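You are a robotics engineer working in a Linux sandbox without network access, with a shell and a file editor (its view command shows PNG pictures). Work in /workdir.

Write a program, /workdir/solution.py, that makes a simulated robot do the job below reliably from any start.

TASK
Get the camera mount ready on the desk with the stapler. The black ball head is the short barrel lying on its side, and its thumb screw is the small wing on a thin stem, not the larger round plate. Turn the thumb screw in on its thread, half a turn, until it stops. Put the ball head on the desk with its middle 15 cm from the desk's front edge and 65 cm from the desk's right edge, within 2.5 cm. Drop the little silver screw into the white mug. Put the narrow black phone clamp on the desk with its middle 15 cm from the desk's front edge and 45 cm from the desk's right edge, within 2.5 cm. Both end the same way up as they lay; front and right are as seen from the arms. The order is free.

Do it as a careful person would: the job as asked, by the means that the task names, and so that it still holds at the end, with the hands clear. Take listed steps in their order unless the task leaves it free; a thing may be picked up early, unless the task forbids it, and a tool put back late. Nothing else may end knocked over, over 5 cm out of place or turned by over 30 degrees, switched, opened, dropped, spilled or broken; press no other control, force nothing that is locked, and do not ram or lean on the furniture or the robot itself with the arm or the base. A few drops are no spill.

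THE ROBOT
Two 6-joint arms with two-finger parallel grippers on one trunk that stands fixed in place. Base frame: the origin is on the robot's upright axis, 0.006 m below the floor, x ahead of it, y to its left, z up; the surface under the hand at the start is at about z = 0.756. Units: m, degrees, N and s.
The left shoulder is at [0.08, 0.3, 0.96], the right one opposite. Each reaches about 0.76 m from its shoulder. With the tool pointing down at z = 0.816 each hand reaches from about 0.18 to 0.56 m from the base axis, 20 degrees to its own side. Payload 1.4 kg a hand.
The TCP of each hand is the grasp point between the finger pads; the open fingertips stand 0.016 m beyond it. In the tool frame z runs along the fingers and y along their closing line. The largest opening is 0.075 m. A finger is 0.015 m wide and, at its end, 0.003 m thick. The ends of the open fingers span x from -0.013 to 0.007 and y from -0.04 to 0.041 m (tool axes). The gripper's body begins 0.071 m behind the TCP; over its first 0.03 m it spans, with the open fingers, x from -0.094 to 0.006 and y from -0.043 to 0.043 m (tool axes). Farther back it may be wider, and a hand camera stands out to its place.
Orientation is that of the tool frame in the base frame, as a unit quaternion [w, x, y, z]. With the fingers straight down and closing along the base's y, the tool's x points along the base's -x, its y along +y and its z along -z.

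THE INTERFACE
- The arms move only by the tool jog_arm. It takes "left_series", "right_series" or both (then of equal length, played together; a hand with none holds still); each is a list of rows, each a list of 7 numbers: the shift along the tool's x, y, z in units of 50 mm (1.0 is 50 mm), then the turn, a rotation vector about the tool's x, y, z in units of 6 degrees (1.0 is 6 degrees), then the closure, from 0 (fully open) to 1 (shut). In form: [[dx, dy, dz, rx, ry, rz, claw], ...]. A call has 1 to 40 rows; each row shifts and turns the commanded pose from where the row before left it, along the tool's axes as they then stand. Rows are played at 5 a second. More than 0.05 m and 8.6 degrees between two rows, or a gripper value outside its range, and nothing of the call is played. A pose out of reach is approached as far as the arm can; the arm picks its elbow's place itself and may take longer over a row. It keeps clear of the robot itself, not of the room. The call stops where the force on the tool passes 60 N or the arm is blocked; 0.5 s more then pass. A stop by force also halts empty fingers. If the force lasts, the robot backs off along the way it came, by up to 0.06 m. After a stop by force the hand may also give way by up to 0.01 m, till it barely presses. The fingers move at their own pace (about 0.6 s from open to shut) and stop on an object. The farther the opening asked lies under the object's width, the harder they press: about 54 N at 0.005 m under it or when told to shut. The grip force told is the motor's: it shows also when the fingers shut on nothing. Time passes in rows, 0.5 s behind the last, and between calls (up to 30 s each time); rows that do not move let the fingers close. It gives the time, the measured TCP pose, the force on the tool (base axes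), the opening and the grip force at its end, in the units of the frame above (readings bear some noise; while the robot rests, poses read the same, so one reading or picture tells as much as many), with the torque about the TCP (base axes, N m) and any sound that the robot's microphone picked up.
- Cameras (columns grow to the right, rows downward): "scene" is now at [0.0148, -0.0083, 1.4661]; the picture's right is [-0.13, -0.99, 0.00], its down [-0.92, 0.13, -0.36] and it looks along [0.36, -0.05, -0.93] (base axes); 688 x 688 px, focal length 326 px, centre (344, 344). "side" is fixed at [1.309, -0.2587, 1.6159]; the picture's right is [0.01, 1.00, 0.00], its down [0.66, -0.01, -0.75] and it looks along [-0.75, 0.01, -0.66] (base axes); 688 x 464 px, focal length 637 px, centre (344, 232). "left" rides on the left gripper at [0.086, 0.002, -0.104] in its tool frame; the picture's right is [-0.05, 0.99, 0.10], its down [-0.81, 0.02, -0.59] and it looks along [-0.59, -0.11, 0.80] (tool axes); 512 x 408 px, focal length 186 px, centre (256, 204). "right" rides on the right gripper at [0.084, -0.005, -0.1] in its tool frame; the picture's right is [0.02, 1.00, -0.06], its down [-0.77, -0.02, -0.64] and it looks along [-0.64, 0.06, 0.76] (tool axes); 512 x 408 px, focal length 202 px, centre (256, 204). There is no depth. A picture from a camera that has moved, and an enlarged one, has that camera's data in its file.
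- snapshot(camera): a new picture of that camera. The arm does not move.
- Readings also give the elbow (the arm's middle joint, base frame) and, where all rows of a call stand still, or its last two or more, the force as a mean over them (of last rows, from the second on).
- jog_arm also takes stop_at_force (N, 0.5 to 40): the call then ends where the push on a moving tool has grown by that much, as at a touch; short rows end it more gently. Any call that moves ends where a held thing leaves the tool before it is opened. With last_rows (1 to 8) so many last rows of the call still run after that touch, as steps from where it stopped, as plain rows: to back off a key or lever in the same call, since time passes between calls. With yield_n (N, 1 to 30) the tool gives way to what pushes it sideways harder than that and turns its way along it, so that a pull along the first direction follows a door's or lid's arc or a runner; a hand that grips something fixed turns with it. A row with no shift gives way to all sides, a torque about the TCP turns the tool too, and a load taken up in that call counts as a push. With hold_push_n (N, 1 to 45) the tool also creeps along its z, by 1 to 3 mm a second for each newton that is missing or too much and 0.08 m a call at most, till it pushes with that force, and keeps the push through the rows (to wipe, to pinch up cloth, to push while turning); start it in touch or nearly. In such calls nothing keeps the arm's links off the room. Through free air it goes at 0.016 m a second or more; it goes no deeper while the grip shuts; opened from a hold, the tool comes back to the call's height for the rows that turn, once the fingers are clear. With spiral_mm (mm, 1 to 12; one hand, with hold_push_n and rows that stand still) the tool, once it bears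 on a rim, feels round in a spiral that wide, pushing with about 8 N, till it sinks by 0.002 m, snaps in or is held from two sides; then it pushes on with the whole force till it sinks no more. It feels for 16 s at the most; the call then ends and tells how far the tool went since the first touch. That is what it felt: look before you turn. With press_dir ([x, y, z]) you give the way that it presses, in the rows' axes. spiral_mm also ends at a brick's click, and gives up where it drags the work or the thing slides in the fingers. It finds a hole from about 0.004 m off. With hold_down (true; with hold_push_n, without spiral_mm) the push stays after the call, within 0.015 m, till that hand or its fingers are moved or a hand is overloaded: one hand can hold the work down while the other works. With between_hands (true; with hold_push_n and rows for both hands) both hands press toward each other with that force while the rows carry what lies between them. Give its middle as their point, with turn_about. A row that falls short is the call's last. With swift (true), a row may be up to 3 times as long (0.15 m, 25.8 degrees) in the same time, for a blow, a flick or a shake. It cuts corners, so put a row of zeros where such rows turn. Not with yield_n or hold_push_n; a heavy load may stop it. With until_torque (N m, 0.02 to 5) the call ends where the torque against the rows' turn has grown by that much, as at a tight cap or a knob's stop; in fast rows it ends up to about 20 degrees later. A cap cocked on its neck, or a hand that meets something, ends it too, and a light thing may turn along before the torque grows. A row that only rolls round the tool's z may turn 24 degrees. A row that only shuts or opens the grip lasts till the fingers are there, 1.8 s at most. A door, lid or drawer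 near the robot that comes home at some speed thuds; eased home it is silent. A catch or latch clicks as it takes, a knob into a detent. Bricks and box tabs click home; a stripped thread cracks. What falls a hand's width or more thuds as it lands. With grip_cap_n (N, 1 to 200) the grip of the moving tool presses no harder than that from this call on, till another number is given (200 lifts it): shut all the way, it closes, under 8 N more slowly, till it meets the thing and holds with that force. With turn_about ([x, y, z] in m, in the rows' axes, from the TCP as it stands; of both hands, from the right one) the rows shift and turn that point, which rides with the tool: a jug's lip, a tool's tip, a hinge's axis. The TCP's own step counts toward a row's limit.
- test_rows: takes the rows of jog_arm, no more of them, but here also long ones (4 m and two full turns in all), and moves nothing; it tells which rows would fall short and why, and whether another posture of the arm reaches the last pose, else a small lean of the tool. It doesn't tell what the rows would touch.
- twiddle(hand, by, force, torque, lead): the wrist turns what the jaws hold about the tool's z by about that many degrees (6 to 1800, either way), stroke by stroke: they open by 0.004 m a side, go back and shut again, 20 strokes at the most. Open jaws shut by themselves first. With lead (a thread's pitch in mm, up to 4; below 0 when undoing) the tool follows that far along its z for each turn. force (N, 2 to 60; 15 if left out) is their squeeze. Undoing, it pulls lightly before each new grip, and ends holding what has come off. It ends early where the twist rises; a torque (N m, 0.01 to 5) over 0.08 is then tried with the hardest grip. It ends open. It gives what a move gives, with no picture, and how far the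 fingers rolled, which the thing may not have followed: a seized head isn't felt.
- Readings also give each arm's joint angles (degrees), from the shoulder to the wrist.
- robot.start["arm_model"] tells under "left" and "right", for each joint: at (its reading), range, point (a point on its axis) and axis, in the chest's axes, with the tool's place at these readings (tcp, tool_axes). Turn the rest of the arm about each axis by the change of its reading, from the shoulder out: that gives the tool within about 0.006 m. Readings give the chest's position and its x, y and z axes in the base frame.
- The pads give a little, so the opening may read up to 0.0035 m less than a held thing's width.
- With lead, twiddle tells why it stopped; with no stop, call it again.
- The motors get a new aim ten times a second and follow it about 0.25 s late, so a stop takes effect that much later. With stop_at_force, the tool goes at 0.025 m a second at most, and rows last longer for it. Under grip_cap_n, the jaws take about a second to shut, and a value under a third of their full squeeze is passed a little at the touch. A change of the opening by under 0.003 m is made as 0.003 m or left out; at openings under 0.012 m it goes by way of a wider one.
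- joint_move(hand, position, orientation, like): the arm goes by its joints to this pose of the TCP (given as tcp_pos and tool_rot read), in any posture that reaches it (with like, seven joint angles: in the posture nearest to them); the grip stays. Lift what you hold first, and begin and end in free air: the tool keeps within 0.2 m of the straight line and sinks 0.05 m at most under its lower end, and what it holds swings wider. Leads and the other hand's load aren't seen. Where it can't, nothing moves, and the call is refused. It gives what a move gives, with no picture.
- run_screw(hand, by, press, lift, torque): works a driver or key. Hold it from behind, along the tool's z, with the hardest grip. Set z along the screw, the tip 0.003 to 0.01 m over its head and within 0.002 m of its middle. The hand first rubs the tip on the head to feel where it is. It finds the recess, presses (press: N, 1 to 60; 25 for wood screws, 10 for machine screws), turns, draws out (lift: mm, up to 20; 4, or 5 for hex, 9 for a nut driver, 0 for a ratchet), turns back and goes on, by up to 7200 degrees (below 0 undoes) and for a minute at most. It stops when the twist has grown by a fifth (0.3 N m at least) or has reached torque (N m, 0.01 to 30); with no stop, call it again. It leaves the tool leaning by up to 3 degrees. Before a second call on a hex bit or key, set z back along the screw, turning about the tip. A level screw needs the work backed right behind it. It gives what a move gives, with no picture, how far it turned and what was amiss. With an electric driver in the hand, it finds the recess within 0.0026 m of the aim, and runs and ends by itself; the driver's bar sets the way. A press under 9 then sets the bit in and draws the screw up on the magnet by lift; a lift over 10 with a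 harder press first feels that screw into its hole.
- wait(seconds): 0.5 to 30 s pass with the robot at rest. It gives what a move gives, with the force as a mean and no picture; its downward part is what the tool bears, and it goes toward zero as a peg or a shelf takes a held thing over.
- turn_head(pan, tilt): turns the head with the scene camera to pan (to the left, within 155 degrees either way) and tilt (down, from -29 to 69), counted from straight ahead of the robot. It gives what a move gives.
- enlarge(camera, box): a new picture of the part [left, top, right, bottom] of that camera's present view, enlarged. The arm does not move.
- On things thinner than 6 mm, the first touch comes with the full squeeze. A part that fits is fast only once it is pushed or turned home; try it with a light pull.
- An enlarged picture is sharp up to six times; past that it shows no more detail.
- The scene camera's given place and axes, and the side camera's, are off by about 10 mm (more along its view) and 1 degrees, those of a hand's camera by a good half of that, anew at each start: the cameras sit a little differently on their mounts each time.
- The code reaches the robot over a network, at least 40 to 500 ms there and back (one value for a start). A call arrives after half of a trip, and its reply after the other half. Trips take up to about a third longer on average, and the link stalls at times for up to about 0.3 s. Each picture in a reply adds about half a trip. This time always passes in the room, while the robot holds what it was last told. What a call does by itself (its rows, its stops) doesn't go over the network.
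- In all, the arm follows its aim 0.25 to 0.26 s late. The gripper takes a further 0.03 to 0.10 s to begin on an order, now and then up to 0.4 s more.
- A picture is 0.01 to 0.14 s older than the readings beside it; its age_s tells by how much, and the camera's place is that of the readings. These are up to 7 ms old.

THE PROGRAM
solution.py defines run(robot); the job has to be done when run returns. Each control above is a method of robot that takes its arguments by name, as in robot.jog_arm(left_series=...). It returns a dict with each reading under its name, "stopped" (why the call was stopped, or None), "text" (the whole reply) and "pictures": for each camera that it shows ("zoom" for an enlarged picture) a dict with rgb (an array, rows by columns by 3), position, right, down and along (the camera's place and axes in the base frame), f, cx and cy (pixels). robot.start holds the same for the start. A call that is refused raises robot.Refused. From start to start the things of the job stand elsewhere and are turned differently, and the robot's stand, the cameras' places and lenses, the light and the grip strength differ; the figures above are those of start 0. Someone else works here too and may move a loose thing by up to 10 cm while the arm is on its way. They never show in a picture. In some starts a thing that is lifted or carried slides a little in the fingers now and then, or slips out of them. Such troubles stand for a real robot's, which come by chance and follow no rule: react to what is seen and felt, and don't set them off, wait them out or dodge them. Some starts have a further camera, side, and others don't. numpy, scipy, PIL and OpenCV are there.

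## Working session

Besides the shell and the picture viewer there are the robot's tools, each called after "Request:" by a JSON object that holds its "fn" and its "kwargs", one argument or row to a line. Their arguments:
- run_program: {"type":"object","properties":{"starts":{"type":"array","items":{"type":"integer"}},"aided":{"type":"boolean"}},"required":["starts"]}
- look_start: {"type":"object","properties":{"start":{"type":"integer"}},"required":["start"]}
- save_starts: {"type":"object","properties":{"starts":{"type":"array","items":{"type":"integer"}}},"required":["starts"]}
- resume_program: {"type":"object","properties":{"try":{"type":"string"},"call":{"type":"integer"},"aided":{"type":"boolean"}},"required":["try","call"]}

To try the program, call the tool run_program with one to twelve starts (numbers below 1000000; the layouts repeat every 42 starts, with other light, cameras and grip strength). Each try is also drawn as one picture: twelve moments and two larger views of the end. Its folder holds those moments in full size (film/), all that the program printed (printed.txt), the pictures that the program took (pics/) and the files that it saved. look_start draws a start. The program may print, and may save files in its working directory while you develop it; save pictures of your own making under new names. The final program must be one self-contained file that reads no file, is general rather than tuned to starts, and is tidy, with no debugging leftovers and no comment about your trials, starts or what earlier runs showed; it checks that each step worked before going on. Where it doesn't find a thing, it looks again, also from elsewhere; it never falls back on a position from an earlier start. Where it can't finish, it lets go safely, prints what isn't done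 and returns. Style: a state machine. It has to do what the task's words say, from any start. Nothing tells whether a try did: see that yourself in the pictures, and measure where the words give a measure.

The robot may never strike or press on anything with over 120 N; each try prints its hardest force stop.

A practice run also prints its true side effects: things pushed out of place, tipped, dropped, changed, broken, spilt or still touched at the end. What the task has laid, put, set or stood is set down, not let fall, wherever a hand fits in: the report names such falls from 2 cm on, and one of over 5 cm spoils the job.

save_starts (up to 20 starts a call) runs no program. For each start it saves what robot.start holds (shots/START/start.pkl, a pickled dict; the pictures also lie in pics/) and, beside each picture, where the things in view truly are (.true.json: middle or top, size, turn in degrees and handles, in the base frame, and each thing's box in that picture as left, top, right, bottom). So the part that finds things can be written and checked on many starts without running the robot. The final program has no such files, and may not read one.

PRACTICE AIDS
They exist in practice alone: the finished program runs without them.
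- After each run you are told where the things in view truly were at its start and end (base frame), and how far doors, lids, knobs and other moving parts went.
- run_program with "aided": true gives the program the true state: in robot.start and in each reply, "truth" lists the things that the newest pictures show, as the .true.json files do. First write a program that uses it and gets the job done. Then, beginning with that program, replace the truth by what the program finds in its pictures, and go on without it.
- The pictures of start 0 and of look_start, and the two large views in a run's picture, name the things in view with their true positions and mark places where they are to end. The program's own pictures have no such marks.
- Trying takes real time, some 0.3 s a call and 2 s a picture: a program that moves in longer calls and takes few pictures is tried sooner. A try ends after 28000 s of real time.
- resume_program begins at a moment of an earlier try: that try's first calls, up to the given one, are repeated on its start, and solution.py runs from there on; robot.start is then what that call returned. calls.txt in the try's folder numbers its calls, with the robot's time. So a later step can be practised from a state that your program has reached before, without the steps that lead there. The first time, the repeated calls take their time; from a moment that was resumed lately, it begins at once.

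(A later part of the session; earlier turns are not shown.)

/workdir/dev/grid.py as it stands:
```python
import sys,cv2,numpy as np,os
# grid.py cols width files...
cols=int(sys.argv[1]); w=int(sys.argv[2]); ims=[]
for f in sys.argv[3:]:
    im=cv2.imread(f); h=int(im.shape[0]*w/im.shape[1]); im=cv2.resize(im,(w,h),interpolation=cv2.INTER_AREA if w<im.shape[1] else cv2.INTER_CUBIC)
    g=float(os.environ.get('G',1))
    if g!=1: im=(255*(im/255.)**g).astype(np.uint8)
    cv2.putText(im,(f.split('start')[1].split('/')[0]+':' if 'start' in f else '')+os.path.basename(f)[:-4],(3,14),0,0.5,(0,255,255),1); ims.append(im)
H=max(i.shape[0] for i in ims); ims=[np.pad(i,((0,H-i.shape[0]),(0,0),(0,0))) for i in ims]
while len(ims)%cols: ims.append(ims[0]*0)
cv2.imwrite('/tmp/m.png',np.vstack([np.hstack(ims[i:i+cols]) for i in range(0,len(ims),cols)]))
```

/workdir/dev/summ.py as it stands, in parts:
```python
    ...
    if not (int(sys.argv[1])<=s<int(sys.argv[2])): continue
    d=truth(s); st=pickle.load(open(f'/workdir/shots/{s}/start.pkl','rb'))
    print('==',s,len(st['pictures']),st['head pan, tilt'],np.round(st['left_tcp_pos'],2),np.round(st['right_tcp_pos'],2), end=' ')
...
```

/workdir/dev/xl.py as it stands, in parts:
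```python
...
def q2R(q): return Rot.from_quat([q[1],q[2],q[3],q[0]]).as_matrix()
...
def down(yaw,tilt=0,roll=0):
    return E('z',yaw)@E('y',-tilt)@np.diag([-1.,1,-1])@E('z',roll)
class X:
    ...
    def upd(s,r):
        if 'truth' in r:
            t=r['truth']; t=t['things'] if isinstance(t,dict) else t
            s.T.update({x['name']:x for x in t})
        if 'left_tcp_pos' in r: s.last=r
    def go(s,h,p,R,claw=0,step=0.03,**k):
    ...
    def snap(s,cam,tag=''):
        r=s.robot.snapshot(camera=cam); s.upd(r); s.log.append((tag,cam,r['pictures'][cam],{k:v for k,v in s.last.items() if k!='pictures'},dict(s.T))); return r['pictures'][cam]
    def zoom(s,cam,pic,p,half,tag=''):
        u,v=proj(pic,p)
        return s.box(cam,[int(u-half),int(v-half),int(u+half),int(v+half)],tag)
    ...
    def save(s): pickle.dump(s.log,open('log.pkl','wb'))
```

View /tmp/m.png

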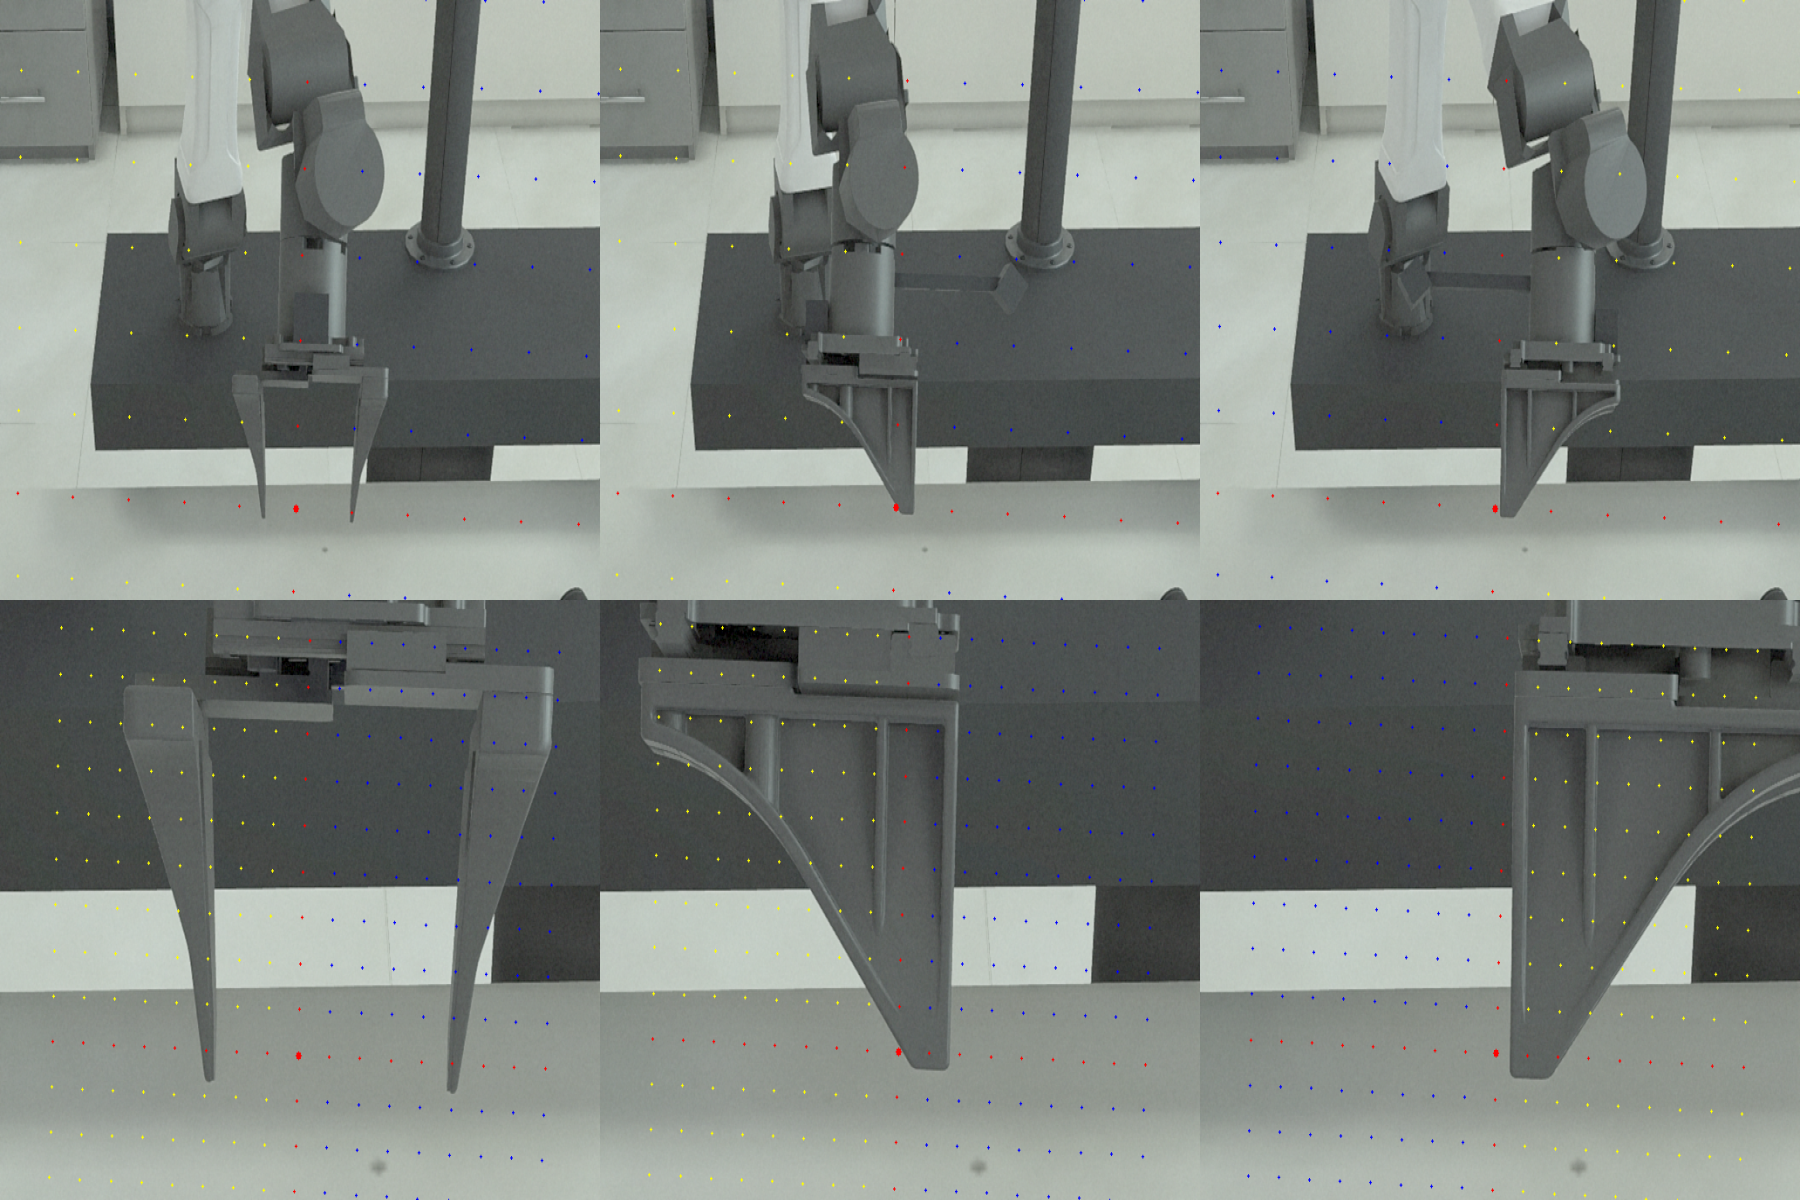

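```bash
cd /workdir; ls runs/006_start0/pics/*.png | tail -5; G=0.8 python3 dev/grid.py 3 640 $(ls runs/006_start0/pics/*.png | tail -5); python3 - <<'EOF'
import sys; sys.path.insert(0,'dev')
from xl import *
import json
for s in list(range(0,12))+[42,43]:
    st=pickle.load(open(f'shots/{s}/start.pkl','rb')); o=f'{s} '
    p=st['pictures']['scene']; o+=f"scene {p['rgb'].shape[:2]} f{p['f']} {p['position']} {st['head pan, tilt']} "
    for h in ('left','right'):
        p=st['pictures'][h]; R=q2R(st[h+'_tool_rot'])
        o+=f"| f{p['f']} {np.round(R.T@(p['position']-st[h+'_tcp_pos']),3)} {np.round(R.T@p['along'],2)}"
    print(o)
print([pickle.load(open(f'shots/{s}/start.pkl','rb'))['pictures']['scene']['f'] for s in range(60)])
EOF
```

```text
runs/006_start0/pics/020_scene.png
runs/006_start0/pics/025_scene.png
runs/006_start0/pics/028_zoom.png
runs/006_start0/pics/032_zoom.png
runs/006_start0/pics/035_zoom.png
0 scene (688, 688) f325.9 [ 0.0148 -0.0083  1.4661] [-7.7, 68.8] | f185.7 [ 0.086  0.003 -0.104] [-0.59 -0.11  0.8 ]| f201.5 [ 0.084 -0.003 -0.1  ] [-0.64  0.06  0.76]
1 scene (688, 688) f308.0 [0.0354 0.0152 1.4856] [10.5, 53.3] | f177.3 [ 0.075  0.01  -0.099] [-0.58 -0.04  0.81]| f210.1 [ 0.088 -0.001 -0.102] [-0.6   0.08  0.79]
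2 scene (688, 688) f312.0 [0.0232 0.0186 1.4741] [15.1, 61.9] | f201.1 [ 0.077  0.008 -0.102] [-0.62 -0.1   0.78]| f179.1 [ 0.08  -0.006 -0.1  ] [-0.55  0.11  0.83]
3 scene (688, 688) f317.9 [0.0252 0.0225 1.477 ] [17.5, 59.7] | f175.3 [ 0.082  0.009 -0.104] [-0.58 -0.12  0.81]| f216.9 [ 0.085 -0.011 -0.102] [-0.65  0.11  0.75]
4 scene (688, 688) f289.4 [0.019  0.0228 1.4719] [19.3, 63.7] | f200.3 [ 0.082  0.01  -0.104] [-0.64 -0.06  0.76]| f192.5 [ 0.079 -0.001 -0.103] [-0.63  0.02  0.78]
5 scene (688, 688) f349.4 [0.0365 0.0206 1.4883] [14.1, 51.5] | f190.1 [ 0.083  0.012 -0.1  ] [-0.65 -0.05  0.76]| f202.9 [ 0.078 -0.009 -0.095] [-0.55  0.03  0.84]
6 scene (688, 688) f322.0 [0.0313 0.0027 1.4797] [2.0, 57.6] | f195.8 [ 0.085  0.005 -0.104] [-0.56 -0.02  0.83]| f186.3 [ 0.082 -0.004 -0.098] [-0.62  0.12  0.77]
7 scene (688, 688) f345.2 [ 0.0205 -0.0025  1.4699] [-2.1, 65.3] | f208.0 [ 0.081  0.007 -0.101] [-0.56 -0.12  0.82]| f209.6 [ 0.083 -0.013 -0.102] [-0.63  0.02  0.77]
8 scene (688, 688) f262.4 [0.0322 0.012  1.4815] [8.7, 56.2] | f208.3 [ 0.076  0.011 -0.1  ] [-0.62 -0.04  0.78]| f180.8 [ 0.08  -0.008 -0.098] [-0.64  0.06  0.77]
9 scene (688, 688) f266.2 [0.0215 0.015  1.472 ] [12.5, 63.6] | f179.8 [ 0.084  0.014 -0.102] [-0.58  0.01  0.82]| f199.2 [ 0.082 -0.008 -0.099] [-0.6   0.12  0.79]
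10 scene (688, 688) f267.4 [0.0452 0.0184 1.5001] [11.5, 43.9] | f178.7 [ 0.076  0.006 -0.1  ] [-0.66 -0.11  0.75]| f195.9 [ 0.083 -0.012 -0.098] [-0.62  0.1   0.78]
11 scene (688, 688) f315.0 [0.044  0.01   1.4961] [6.3, 46.4] | f196.6 [ 0.082  0.004 -0.101] [-0.57 -0.08  0.82]| f186.1 [ 0.084 -0.002 -0.104] [-0.57  0.01  0.82]
42 scene (688, 688) f334.6 [ 0.023  -0.007   1.4722] [-5.8, 63.4] | f183.7 [ 0.078  0.009 -0.103] [-0.58 -0.08  0.81]| f189.6 [ 0.081 -0.001 -0.099] [-0.67  0.13  0.74]
43 scene (688, 688) f344.2 [0.0375 0.013  1.4877] [8.9, 51.9] | f175.4 [ 0.085  0.006 -0.1  ] [-0.57 -0.12  0.82]| f221.5 [ 0.085 -0.005 -0.101] [-0.6   0.02  0.8 ]
[325.9, 308.0, 312.0, 317.9, 289.4, 349.4, 322.0, 345.2, 262.4, 266.2, 267.4, 315.0, 296.8, 326.2, 335.1, 326.1, 265.6, 260.6, 299.8, 270.7, 317.7, 274.4, 352.8, 293.6, 314.6, 301.7, 290.5, 275.7, 332.5, 276.7, 288.5, 304.1, 332.9, 291.7, 302.4, 328.8, 266.9, 328.0, 268.4, 307.5, 260.1, 268.2, 334.6, 344.2, 316.1, 313.9, 314.2, 310.9, 351.6, 305.5, 268.9, 261.4, 271.6, 315.4, 305.5, 275.9, 276.3, 279.5, 276.8, 326.4]
```

View /tmp/m.png

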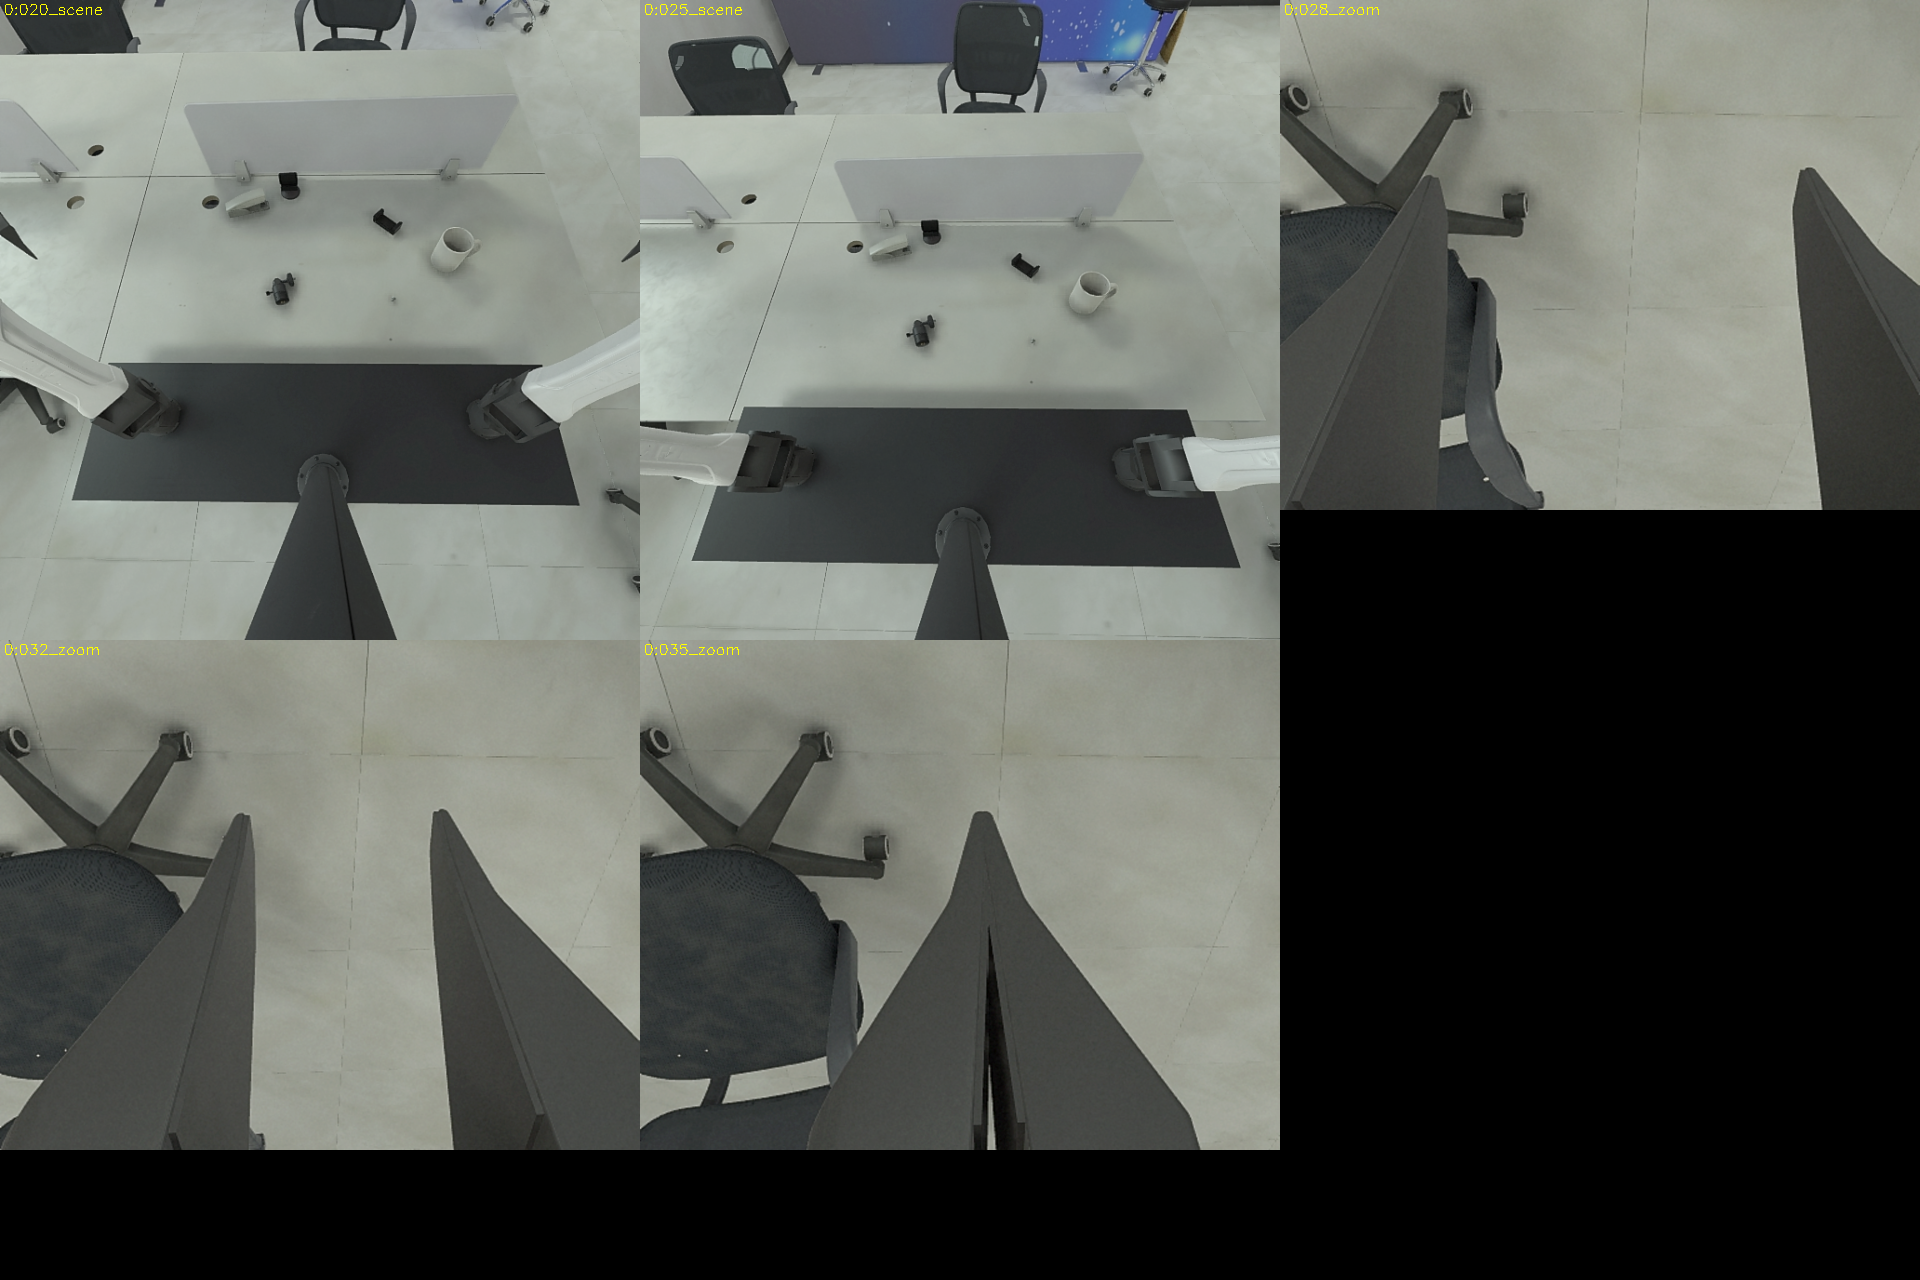

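```bash
mkdir -p /workdir/src; cd /workdir; cat > src/10_geometry.py <<'EOF'
# --------------------------------------------------------------------------- geometry

UP = np.array([0.0, 0.0, 1.0])


def rot(axis, degrees):
    """Rotation matrix about the x, y or z axis."""
    c, s = math.cos(math.radians(degrees)), math.sin(math.radians(degrees))
    return np.array({"x": [[1, 0, 0], [0, c, -s], [0, s, c]],
                     "y": [[c, 0, s], [0, 1, 0], [-s, 0, c]],
                     "z": [[c, -s, 0], [s, c, 0], [0, 0, 1]]}[axis], float)


def pose(position=(0, 0, 0), rotation=None):
    T = np.eye(4)
    T[:3, 3] = position
    if rotation is not None:
        T[:3, :3] = rotation
    return T


def inverse(T):
    return pose(-T[:3, :3].T @ T[:3, 3], T[:3, :3].T)


def apply(T, points):
    return np.asarray(points, float) @ T[:3, :3].T + T[:3, 3]


def shifted(T, shift):
    return pose(T[:3, 3] + shift, T[:3, :3])


def nudge(six):
    """Pose from a shift and a rotation vector."""
    return pose(six[:3], cv2.Rodrigues(np.asarray(six[3:6], float))[0])


def unit(v):
    return v / (np.linalg.norm(v, axis=-1, keepdims=True) + 1e-12)


def wrap(degrees, period=360.0):
    return (degrees + period / 2) % period - period / 2


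def heading(v):
    return math.degrees(math.atan2(v[1], v[0]))


def turn_between(A, B):
    """Rotation vector, in A's axes, that turns pose A into pose B."""
    return Rotation.from_matrix(A[:3, :3].T @ B[:3, :3]).as_rotvec()


def gap(A, B):
    """Distance (m) and angle (degrees) between two poses."""
    return np.linalg.norm(A[:3, 3] - B[:3, 3]), math.degrees(np.linalg.norm(turn_between(A, B)))


def line(A, B, step=0.02, turn=6.0):
    """Poses on the straight way from A (left out) to B."""
    distance, angle = gap(A, B)
    share = np.linspace(0, 1, 1 + max(1, math.ceil(distance / step), math.ceil(angle / turn)))[1:, None]
    way = np.tile(np.eye(4), (len(share), 1, 1))
    way[:, :3, :3] = A[:3, :3] @ Rotation.from_rotvec(share * turn_between(A, B)).as_matrix()
    way[:, :3, 3] = A[:3, 3] + share * (B[:3, 3] - A[:3, 3])
    return way


def box(x, y, z):
    return np.array([[a, b, c] for a in x for b in y for c in z], float)


def lathe(axis, centre, profile, sides=28):
    """Corners of a round solid about axis 0, 1 or 2; profile lists (place along the axis, radius)."""
    a = np.linspace(0, 2 * np.pi, sides, endpoint=False)
    rings = [np.stack([np.full(sides, at), r * np.cos(a), r * np.sin(a)], 1) for at, r in profile]
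    return np.roll(np.vstack(rings), axis, axis=1) + centre


EOF
cat > src/30_pictures.py <<'EOF'
# --------------------------------------------------------------------------- pictures

def camera_pose(picture):
    axes = np.stack([picture[k] for k in ("right", "down", "along")], 1)
    return pose(picture["position"], Rotation.from_matrix(axes).as_matrix())


class View:
    """A picture with its pinhole camera; T takes camera axes to the base frame."""

    def __init__(self, picture, T):
        self.rgb = np.asarray(picture["rgb"])
        self.grey = self.rgb.astype(np.float32).mean(2)
        self.f = float(picture["f"])
        self.centre = np.array([picture["cx"], picture["cy"]], float) - 0.5
        self.size = np.array(self.grey.shape[::-1])
        self.T = T
        self.eye = T[:3, 3]

    def depth(self, points):
        return (np.asarray(points, float) - self.eye) @ self.T[:3, 2]

    def project(self, points):
        p = (np.asarray(points, float) - self.eye) @ self.T[:3, :3]
        return self.centre + self.f * p[..., :2] / np.maximum(p[..., 2:], 0.005)

    def rays(self, pixels):
        p = (np.asarray(pixels, float) - self.centre) / self.f
        return unit(np.concatenate([p, np.ones_like(p[..., :1])], -1) @ self.T[:3, :3].T)

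    def on_plane(self, pixels, z):
        d = self.rays(pixels)
        return self.eye + d * (z - self.eye[2]) / np.minimum(d[..., 2:], -1e-3)

    def shows(self, pixels, margin=0):
        return np.all((pixels >= margin) & (pixels <= self.size - 1 - margin), -1)


def sample(image, pixels):
    """Interpolated values of an image at an array of pixel places."""
    return ndimage.map_coordinates(image, [pixels[..., 1], pixels[..., 0]], order=1, mode="nearest")


def silhouette(view, parts, grow=0):
    """Mask of convex parts as the view would show them."""
    mask = np.zeros(view.grey.shape, np.uint8)
    for part in parts:
        corners = np.clip(view.project(part), -20000, 20000)
        cv2.fillConvexPoly(mask, cv2.convexHull(np.round(corners * 8).astype(np.int32)), 1, shift=3)
    if grow and mask.any():
        return cv2.distanceTransform(1 - mask, cv2.DIST_L2, 3) <= grow
    return mask > 0


def outline(corners, spacing):
    """Points on the common outline of convex parts, each as (corner, next corner, share), with outward normals."""
    hulls, first = [], 0
    for px in corners:
        i = cv2.convexHull(px.astype(np.float32), returnPoints=False)[:, 0]
        j = np.roll(i, -1)
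        edge = px[j] - px[i]
        normal = unit(edge[:, ::-1] * [1, -1])
        normal *= np.sign(np.sum(normal * (px[i] - px[i].mean(0))))
        hulls.append((i + first, j + first, px[i], edge, normal))
        first += len(px)
    found = []
    for k, (i, j, start, edge, normal) in enumerate(hulls):
        length = np.linalg.norm(edge, axis=1)
        ends = np.cumsum(length)
        along = np.arange(spacing / 2, ends[-1], max(spacing, ends[-1] / 600))
        e = np.searchsorted(ends, along)
        share = 1 - (ends[e] - along) / length[e]
        points = start[e] + share[:, None] * edge[e]
        free = np.ones(len(e), bool)
        for m, other in enumerate(hulls):
            if m != k:
                free &= (points @ other[4].T - np.sum(other[2] * other[4], 1)).max(1) > 1.0
        found.append((i[e][free], j[e][free], share[free], normal[e][free], np.full(free.sum(), k)))
    return [np.concatenate(column) for column in zip(*found)]


def find_edges(grey, points, normals, reach, polarity):
    """Offset along each normal to the nearest clear edge (dark inside for polarity 1, any for 0), and its strength."""
    steps = np.arange(-math.ceil(reach) - 2, math.ceil(reach) + 3.0)
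    profile = sample(grey, points[:, None] + steps[:, None] * normals[:, None])
    slope = profile[:, 2:] - profile[:, :-2]
    slope = slope * polarity if polarity else np.abs(slope)
    steps = steps[1:-1]
    peak = (slope[:, 1:-1] >= slope[:, :-2]) & (slope[:, 1:-1] >= slope[:, 2:])
    merit = peak * slope[:, 1:-1] * np.exp(-0.5 * (steps[1:-1] / reach) ** 2)
    best, rows = merit.argmax(1) + 1, np.arange(len(points))
    a, b, c = slope[rows, best - 1], slope[rows, best], slope[rows, best + 1]
    fine = np.clip(0.5 * (a - c) / np.minimum(a - 2 * b + c, -1e-6), -0.5, 0.5)
    return steps[best] + fine, np.where(merit.max(1) > 0, b, 0)


Fit = namedtuple("Fit", "values quality spread")


def fit_outline(view, build, start, spread, reach, hidden=None, polarity=1, contrast=6.0, prior=None):
    """Moves the values of build(values) -> convex parts until their outline lies on the picture's edges.

    spread tells how far each value may be expected to lie from prior (or start); reach is in pixels.
    The quality is the share of the visible outline that ends on an edge.
    """
    values, spread = np.array(start, float), np.array(spread, float)
    prior = values.copy() if prior is None else np.array(prior, float)
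    grey = cv2.GaussianBlur(view.grey, (0, 0), 0.9)
    result = Fit(values, 0.0, spread)
    for width in np.concatenate([np.geomspace(max(reach, 3), 3, 9), [3, 3, 3]]):
        corners = [view.project(part) for part in build(values)]
        i, j, share, normals, _ = outline(corners, 3.0)
        flat = np.vstack(corners)
        points = flat[i] + share[:, None] * (flat[j] - flat[i])
        seen = view.shows(points, 3)
        if hidden is not None:
            seen[seen] = ~hidden[points[seen, 1].astype(int), points[seen, 0].astype(int)]
        if seen.sum() < 12:
            return Fit(values, 0.0, spread)
        i, j, share, normals, points = i[seen], j[seen], share[seen, None], normals[seen], points[seen]
        offset, strength = find_edges(grey, points, normals, width, polarity)
        J = np.empty((len(points), len(values)))
        for k, step in enumerate(np.diag(spread * 1e-3)):
            move = (view.project(np.vstack(build(values + step))) - flat) / 1e-3
            J[:, k] = np.sum((move[i] + share * (move[j] - move[i])) * normals, 1)
        trust = np.clip(strength / contrast - 0.5, 0, 1) / (1.0 + width / 3) ** 2
        change = np.zeros(len(values))
        for _ in range(4):
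            weight = trust / (1 + ((offset - J @ change) / (width / 3)) ** 2)
            H = J.T @ (J * weight[:, None]) + np.eye(len(values))
            change = np.linalg.solve(H, J.T @ (weight * offset) + (prior - values) / spread)
        values = values + change * spread
        on_edge = (np.abs(offset - J @ change) < 1.5) & (strength > contrast)
        result = Fit(values, float(on_edge.mean()), spread * np.sqrt(np.diag(np.linalg.inv(H))))
    return result


EOF
cat > src/00_head.py <<'EOF'
"""Gets the camera mount ready: thumb screw turned in, ball head and phone clamp in their places, screw in the mug."""

import math
from collections import namedtuple

import cv2
import numpy as np
from scipy import ndimage
from scipy.spatial.transform import Rotation

EOF
cat > dev/lib.py <<'EOF'
import glob,pickle,json,os,sys,time
for _f in sorted(glob.glob('/workdir/src/*.py')): exec(compile(open(_f).read(),_f,'exec'))
np.set_printoptions(precision=4,suppress=True,linewidth=170)
def shot(s): return pickle.load(open(f'/workdir/shots/{s}/start.pkl','rb'))
def truth(s):
    d={}
    for k in (s%42+42,s%42):
      for f in glob.glob(f'/workdir/shots/{k}/pics/*.true.json'):
        for t in json.load(open(f))['things']: d[t['name']]=t
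    return d
def draw(view,parts,im=None,col=(0,255,0),k=1,g=0.7):
    if im is None: im=cv2.resize(cv2.cvtColor((255*(view.rgb/255.)**g).astype(np.uint8),cv2.COLOR_RGB2BGR),None,fx=k,fy=k,interpolation=cv2.INTER_CUBIC)
    if not len(parts): return im
    c=[(view.project(p)+.5)*k-.5 for p in parts]; i,j,sh,n,_=outline(c,3.0); f=np.vstack(c); P=f[i]+sh[:,None]*(f[j]-f[i])
    for p in np.round(P).astype(int):
        if 0<=p[0]<im.shape[1] and 0<=p[1]<im.shape[0]: im[p[1],p[0]]=col
    return im
def grid(ims,cols,out='/tmp/m.png'):
    H=max(i.shape[0] for i in ims); W=max(i.shape[1] for i in ims)
    ims=[np.pad(i,((0,H-i.shape[0]),(0,W-i.shape[1]),(0,0))) for i in ims]
    while len(ims)%cols: ims.append(ims[0]*0)
    cv2.imwrite(out,np.vstack([np.hstack(ims[i:i+cols]) for i in range(0,len(ims),cols)]))
def label(im,t): cv2.putText(im,str(t),(3,14),0,0.5,(0,255,255),1); return im
EOF
cat > dev/plate.py <<'EOF'
from lib import *
from scipy.optimize import least_squares
L=pickle.load(open('/workdir/runs/006_start0/log.pkl','rb'))
v=View(L[7][2],camera_pose(L[7][2])); px=np.array([(103,407),(547,410),(600,567),(52,560)])*688/640
p=shot(0)['pictures']['side']; s=View(p,camera_pose(p))
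for z in (.80,.82,.84,.86,.88): print(z,v.on_plane(px,z)[:,:2].ravel(), s.on_plane(np.array([(270,93),(263,148)]),z)[:,:2].ravel())
EOF
cd dev; python3 plate.py
```

```text
0.8 [ 0.1677  0.4732  0.163  -0.4942 -0.1066 -0.4925 -0.0984  0.4737] [-0.1756 -0.4344  0.08   -0.4308]
0.82 [ 0.1635  0.4592  0.1589 -0.4795 -0.1026 -0.4779 -0.0947  0.4596] [-0.1392 -0.4301  0.1101 -0.4266]
0.84 [ 0.1593  0.4452  0.1548 -0.4649 -0.0987 -0.4633 -0.0911  0.4456] [-0.1028 -0.4258  0.1403 -0.4224]
0.86 [ 0.1551  0.4311  0.1507 -0.4502 -0.0948 -0.4487 -0.0874  0.4315] [-0.0664 -0.4215  0.1704 -0.4182]
0.88 [ 0.1508  0.4171  0.1466 -0.4355 -0.0909 -0.4341 -0.0837  0.4175] [-0.03   -0.4172  0.2005 -0.414 ]
```

```bash
cd /workdir/dev; cat > plate.py <<'EOF'
from lib import *
PL=lambda x0,x1,y,z: box((x0,x1),(-y,y),(z,))
def calib(pic,plate,free=False):
    T=camera_pose(pic); v=View(pic,np.eye(4))
    def build(p):
        P=plate*([1+p[6],1,1] if free else 1)
        return [apply(inverse(T@nudge(p)),P)]
    f=fit_outline(v,build,np.zeros(6+free),[.01,.01,.015,.017,.017,.017]+[.05]*free,20,contrast=10)
    return T@nudge(f.values),f
if __name__=='__main__':
    out=[]
    for s in range(60):
        pic=shot(s)['pictures']['scene']
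        T,f=calib(pic,PL(-.09,.16,.44,.86),True)
        if shot(s)['head pan, tilt'][1]>58:
            out.append([*(T[:3,3]-pic['position'])*1000,*np.degrees(f.values[3:6]),f.values[6]*250,f.quality])
    out=np.array(out); print(out[:6]); print(np.median(out,0),out.std(0),len(out)); print(f.spread)
EOF
python3 plate.py
```

```text
[[  0.3267  -0.2332  -1.4476   0.0749  -0.6073  -0.1105  -4.5263   0.8258]
 [ -3.8248  -2.4365   6.359   -0.0009  -0.6273  -0.0919  -4.6926   0.8604]
 [-16.4729  -3.2887  30.7976  -0.4377  -0.247    0.4754  -4.4897   0.8578]
 [ -7.2553   8.584   11.2231  -0.3977  -0.3143   0.4718  -4.645    0.8714]
 [ -9.221   -5.0999  19.4467  -0.169   -0.334    0.2831  -4.5174   0.8677]
 [ -3.1384  -2.7877  14.3586  -0.1323   0.4133   0.6485  -4.4581   0.8275]]
[-6.0629 -0.0524 11.2231 -0.2748  0.0135  0.0125 -4.5095  0.853 ] [ 5.7318  4.1705 11.2728  0.3768  0.4888  0.5544  0.3296  0.0204] 37
[0.0038 0.0044 0.0031 0.0084 0.0037 0.0023 0.002 ]
```

```bash
cd /workdir; cat > src/20_shapes.py <<'EOF'
# --------------------------------------------------------------------------- shapes (lists of convex parts, m)

BASE_PLATE = box((-0.088, 0.157), (-0.44, 0.44), (0.86,))


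EOF
cat > solution.py <<'EOF'
import sys; sys.path.insert(0,'/workdir/dev')
from xl import *
import xl
xl.print=lambda *a: None
def run(robot):
    x=X(robot)
    for h,s in (('left',1),('right',-1)):
        p,R=x.cmd[h]; x.go(h,[p[0],p[1],1.04],R)
        a0=np.degrees(np.arctan2(p[1]-s*.3,p[0]-.06))
        for a in np.linspace(a0,s*88,4)[1:]:
            x.go(h,[.06+.29*np.cos(np.radians(a)),s*.3+.29*np.sin(np.radians(a)),1.04],down(a,10))
    for pan,tilt in ((-35,60),(0,69),(0,62)):
        x.upd(robot.turn_head(pan=pan,tilt=tilt)); sc=x.snap('scene',f'scene{pan}_{tilt}')
    for n,half in (('camera ball head',57),('phone clamp',57),('mug',57)):
        if n in x.T: x.zoom('scene',sc,x.T[n]['centre'],half,n)
    x.box('scene',[130,200,410,480],'tile'); x.box('scene',[390,200,670,480],'tile')
    if 'furniture screw' in x.T: x.zoom('scene',sc,x.T['furniture screw']['centre'],57,'furniture screw')
    b=np.array(x.T['camera ball head']['centre'])
    d=b[:2]-[.06,.3]; r=np.linalg.norm(d); a=np.degrees(np.arctan2(d[1],d[0]))
    for aa in np.linspace(88,a,4)[1:]:
        x.go('left',[.06+.29*np.cos(np.radians(aa)),.3+.29*np.sin(np.radians(aa)),1.0],down(aa,10))
    tilt=np.clip((r-.46)/.0042,0,35)
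    x.go('left',b+[0,0,.13],down(a,tilt+8))
    for roll,claw in ((0,0),(-75,0.5),(60,0)):
        R=down(a,tilt,roll)
        x.go('left',b+[0,0,.045+.035*abs(R[2,1])]-R[:,0]*[.025,.025,0],R,claw); x.upd(robot.wait(seconds=.6))
        x.box('left',[116,50,396,273],'hand')
    x.save()
EOF
```

```text
(no output)
```

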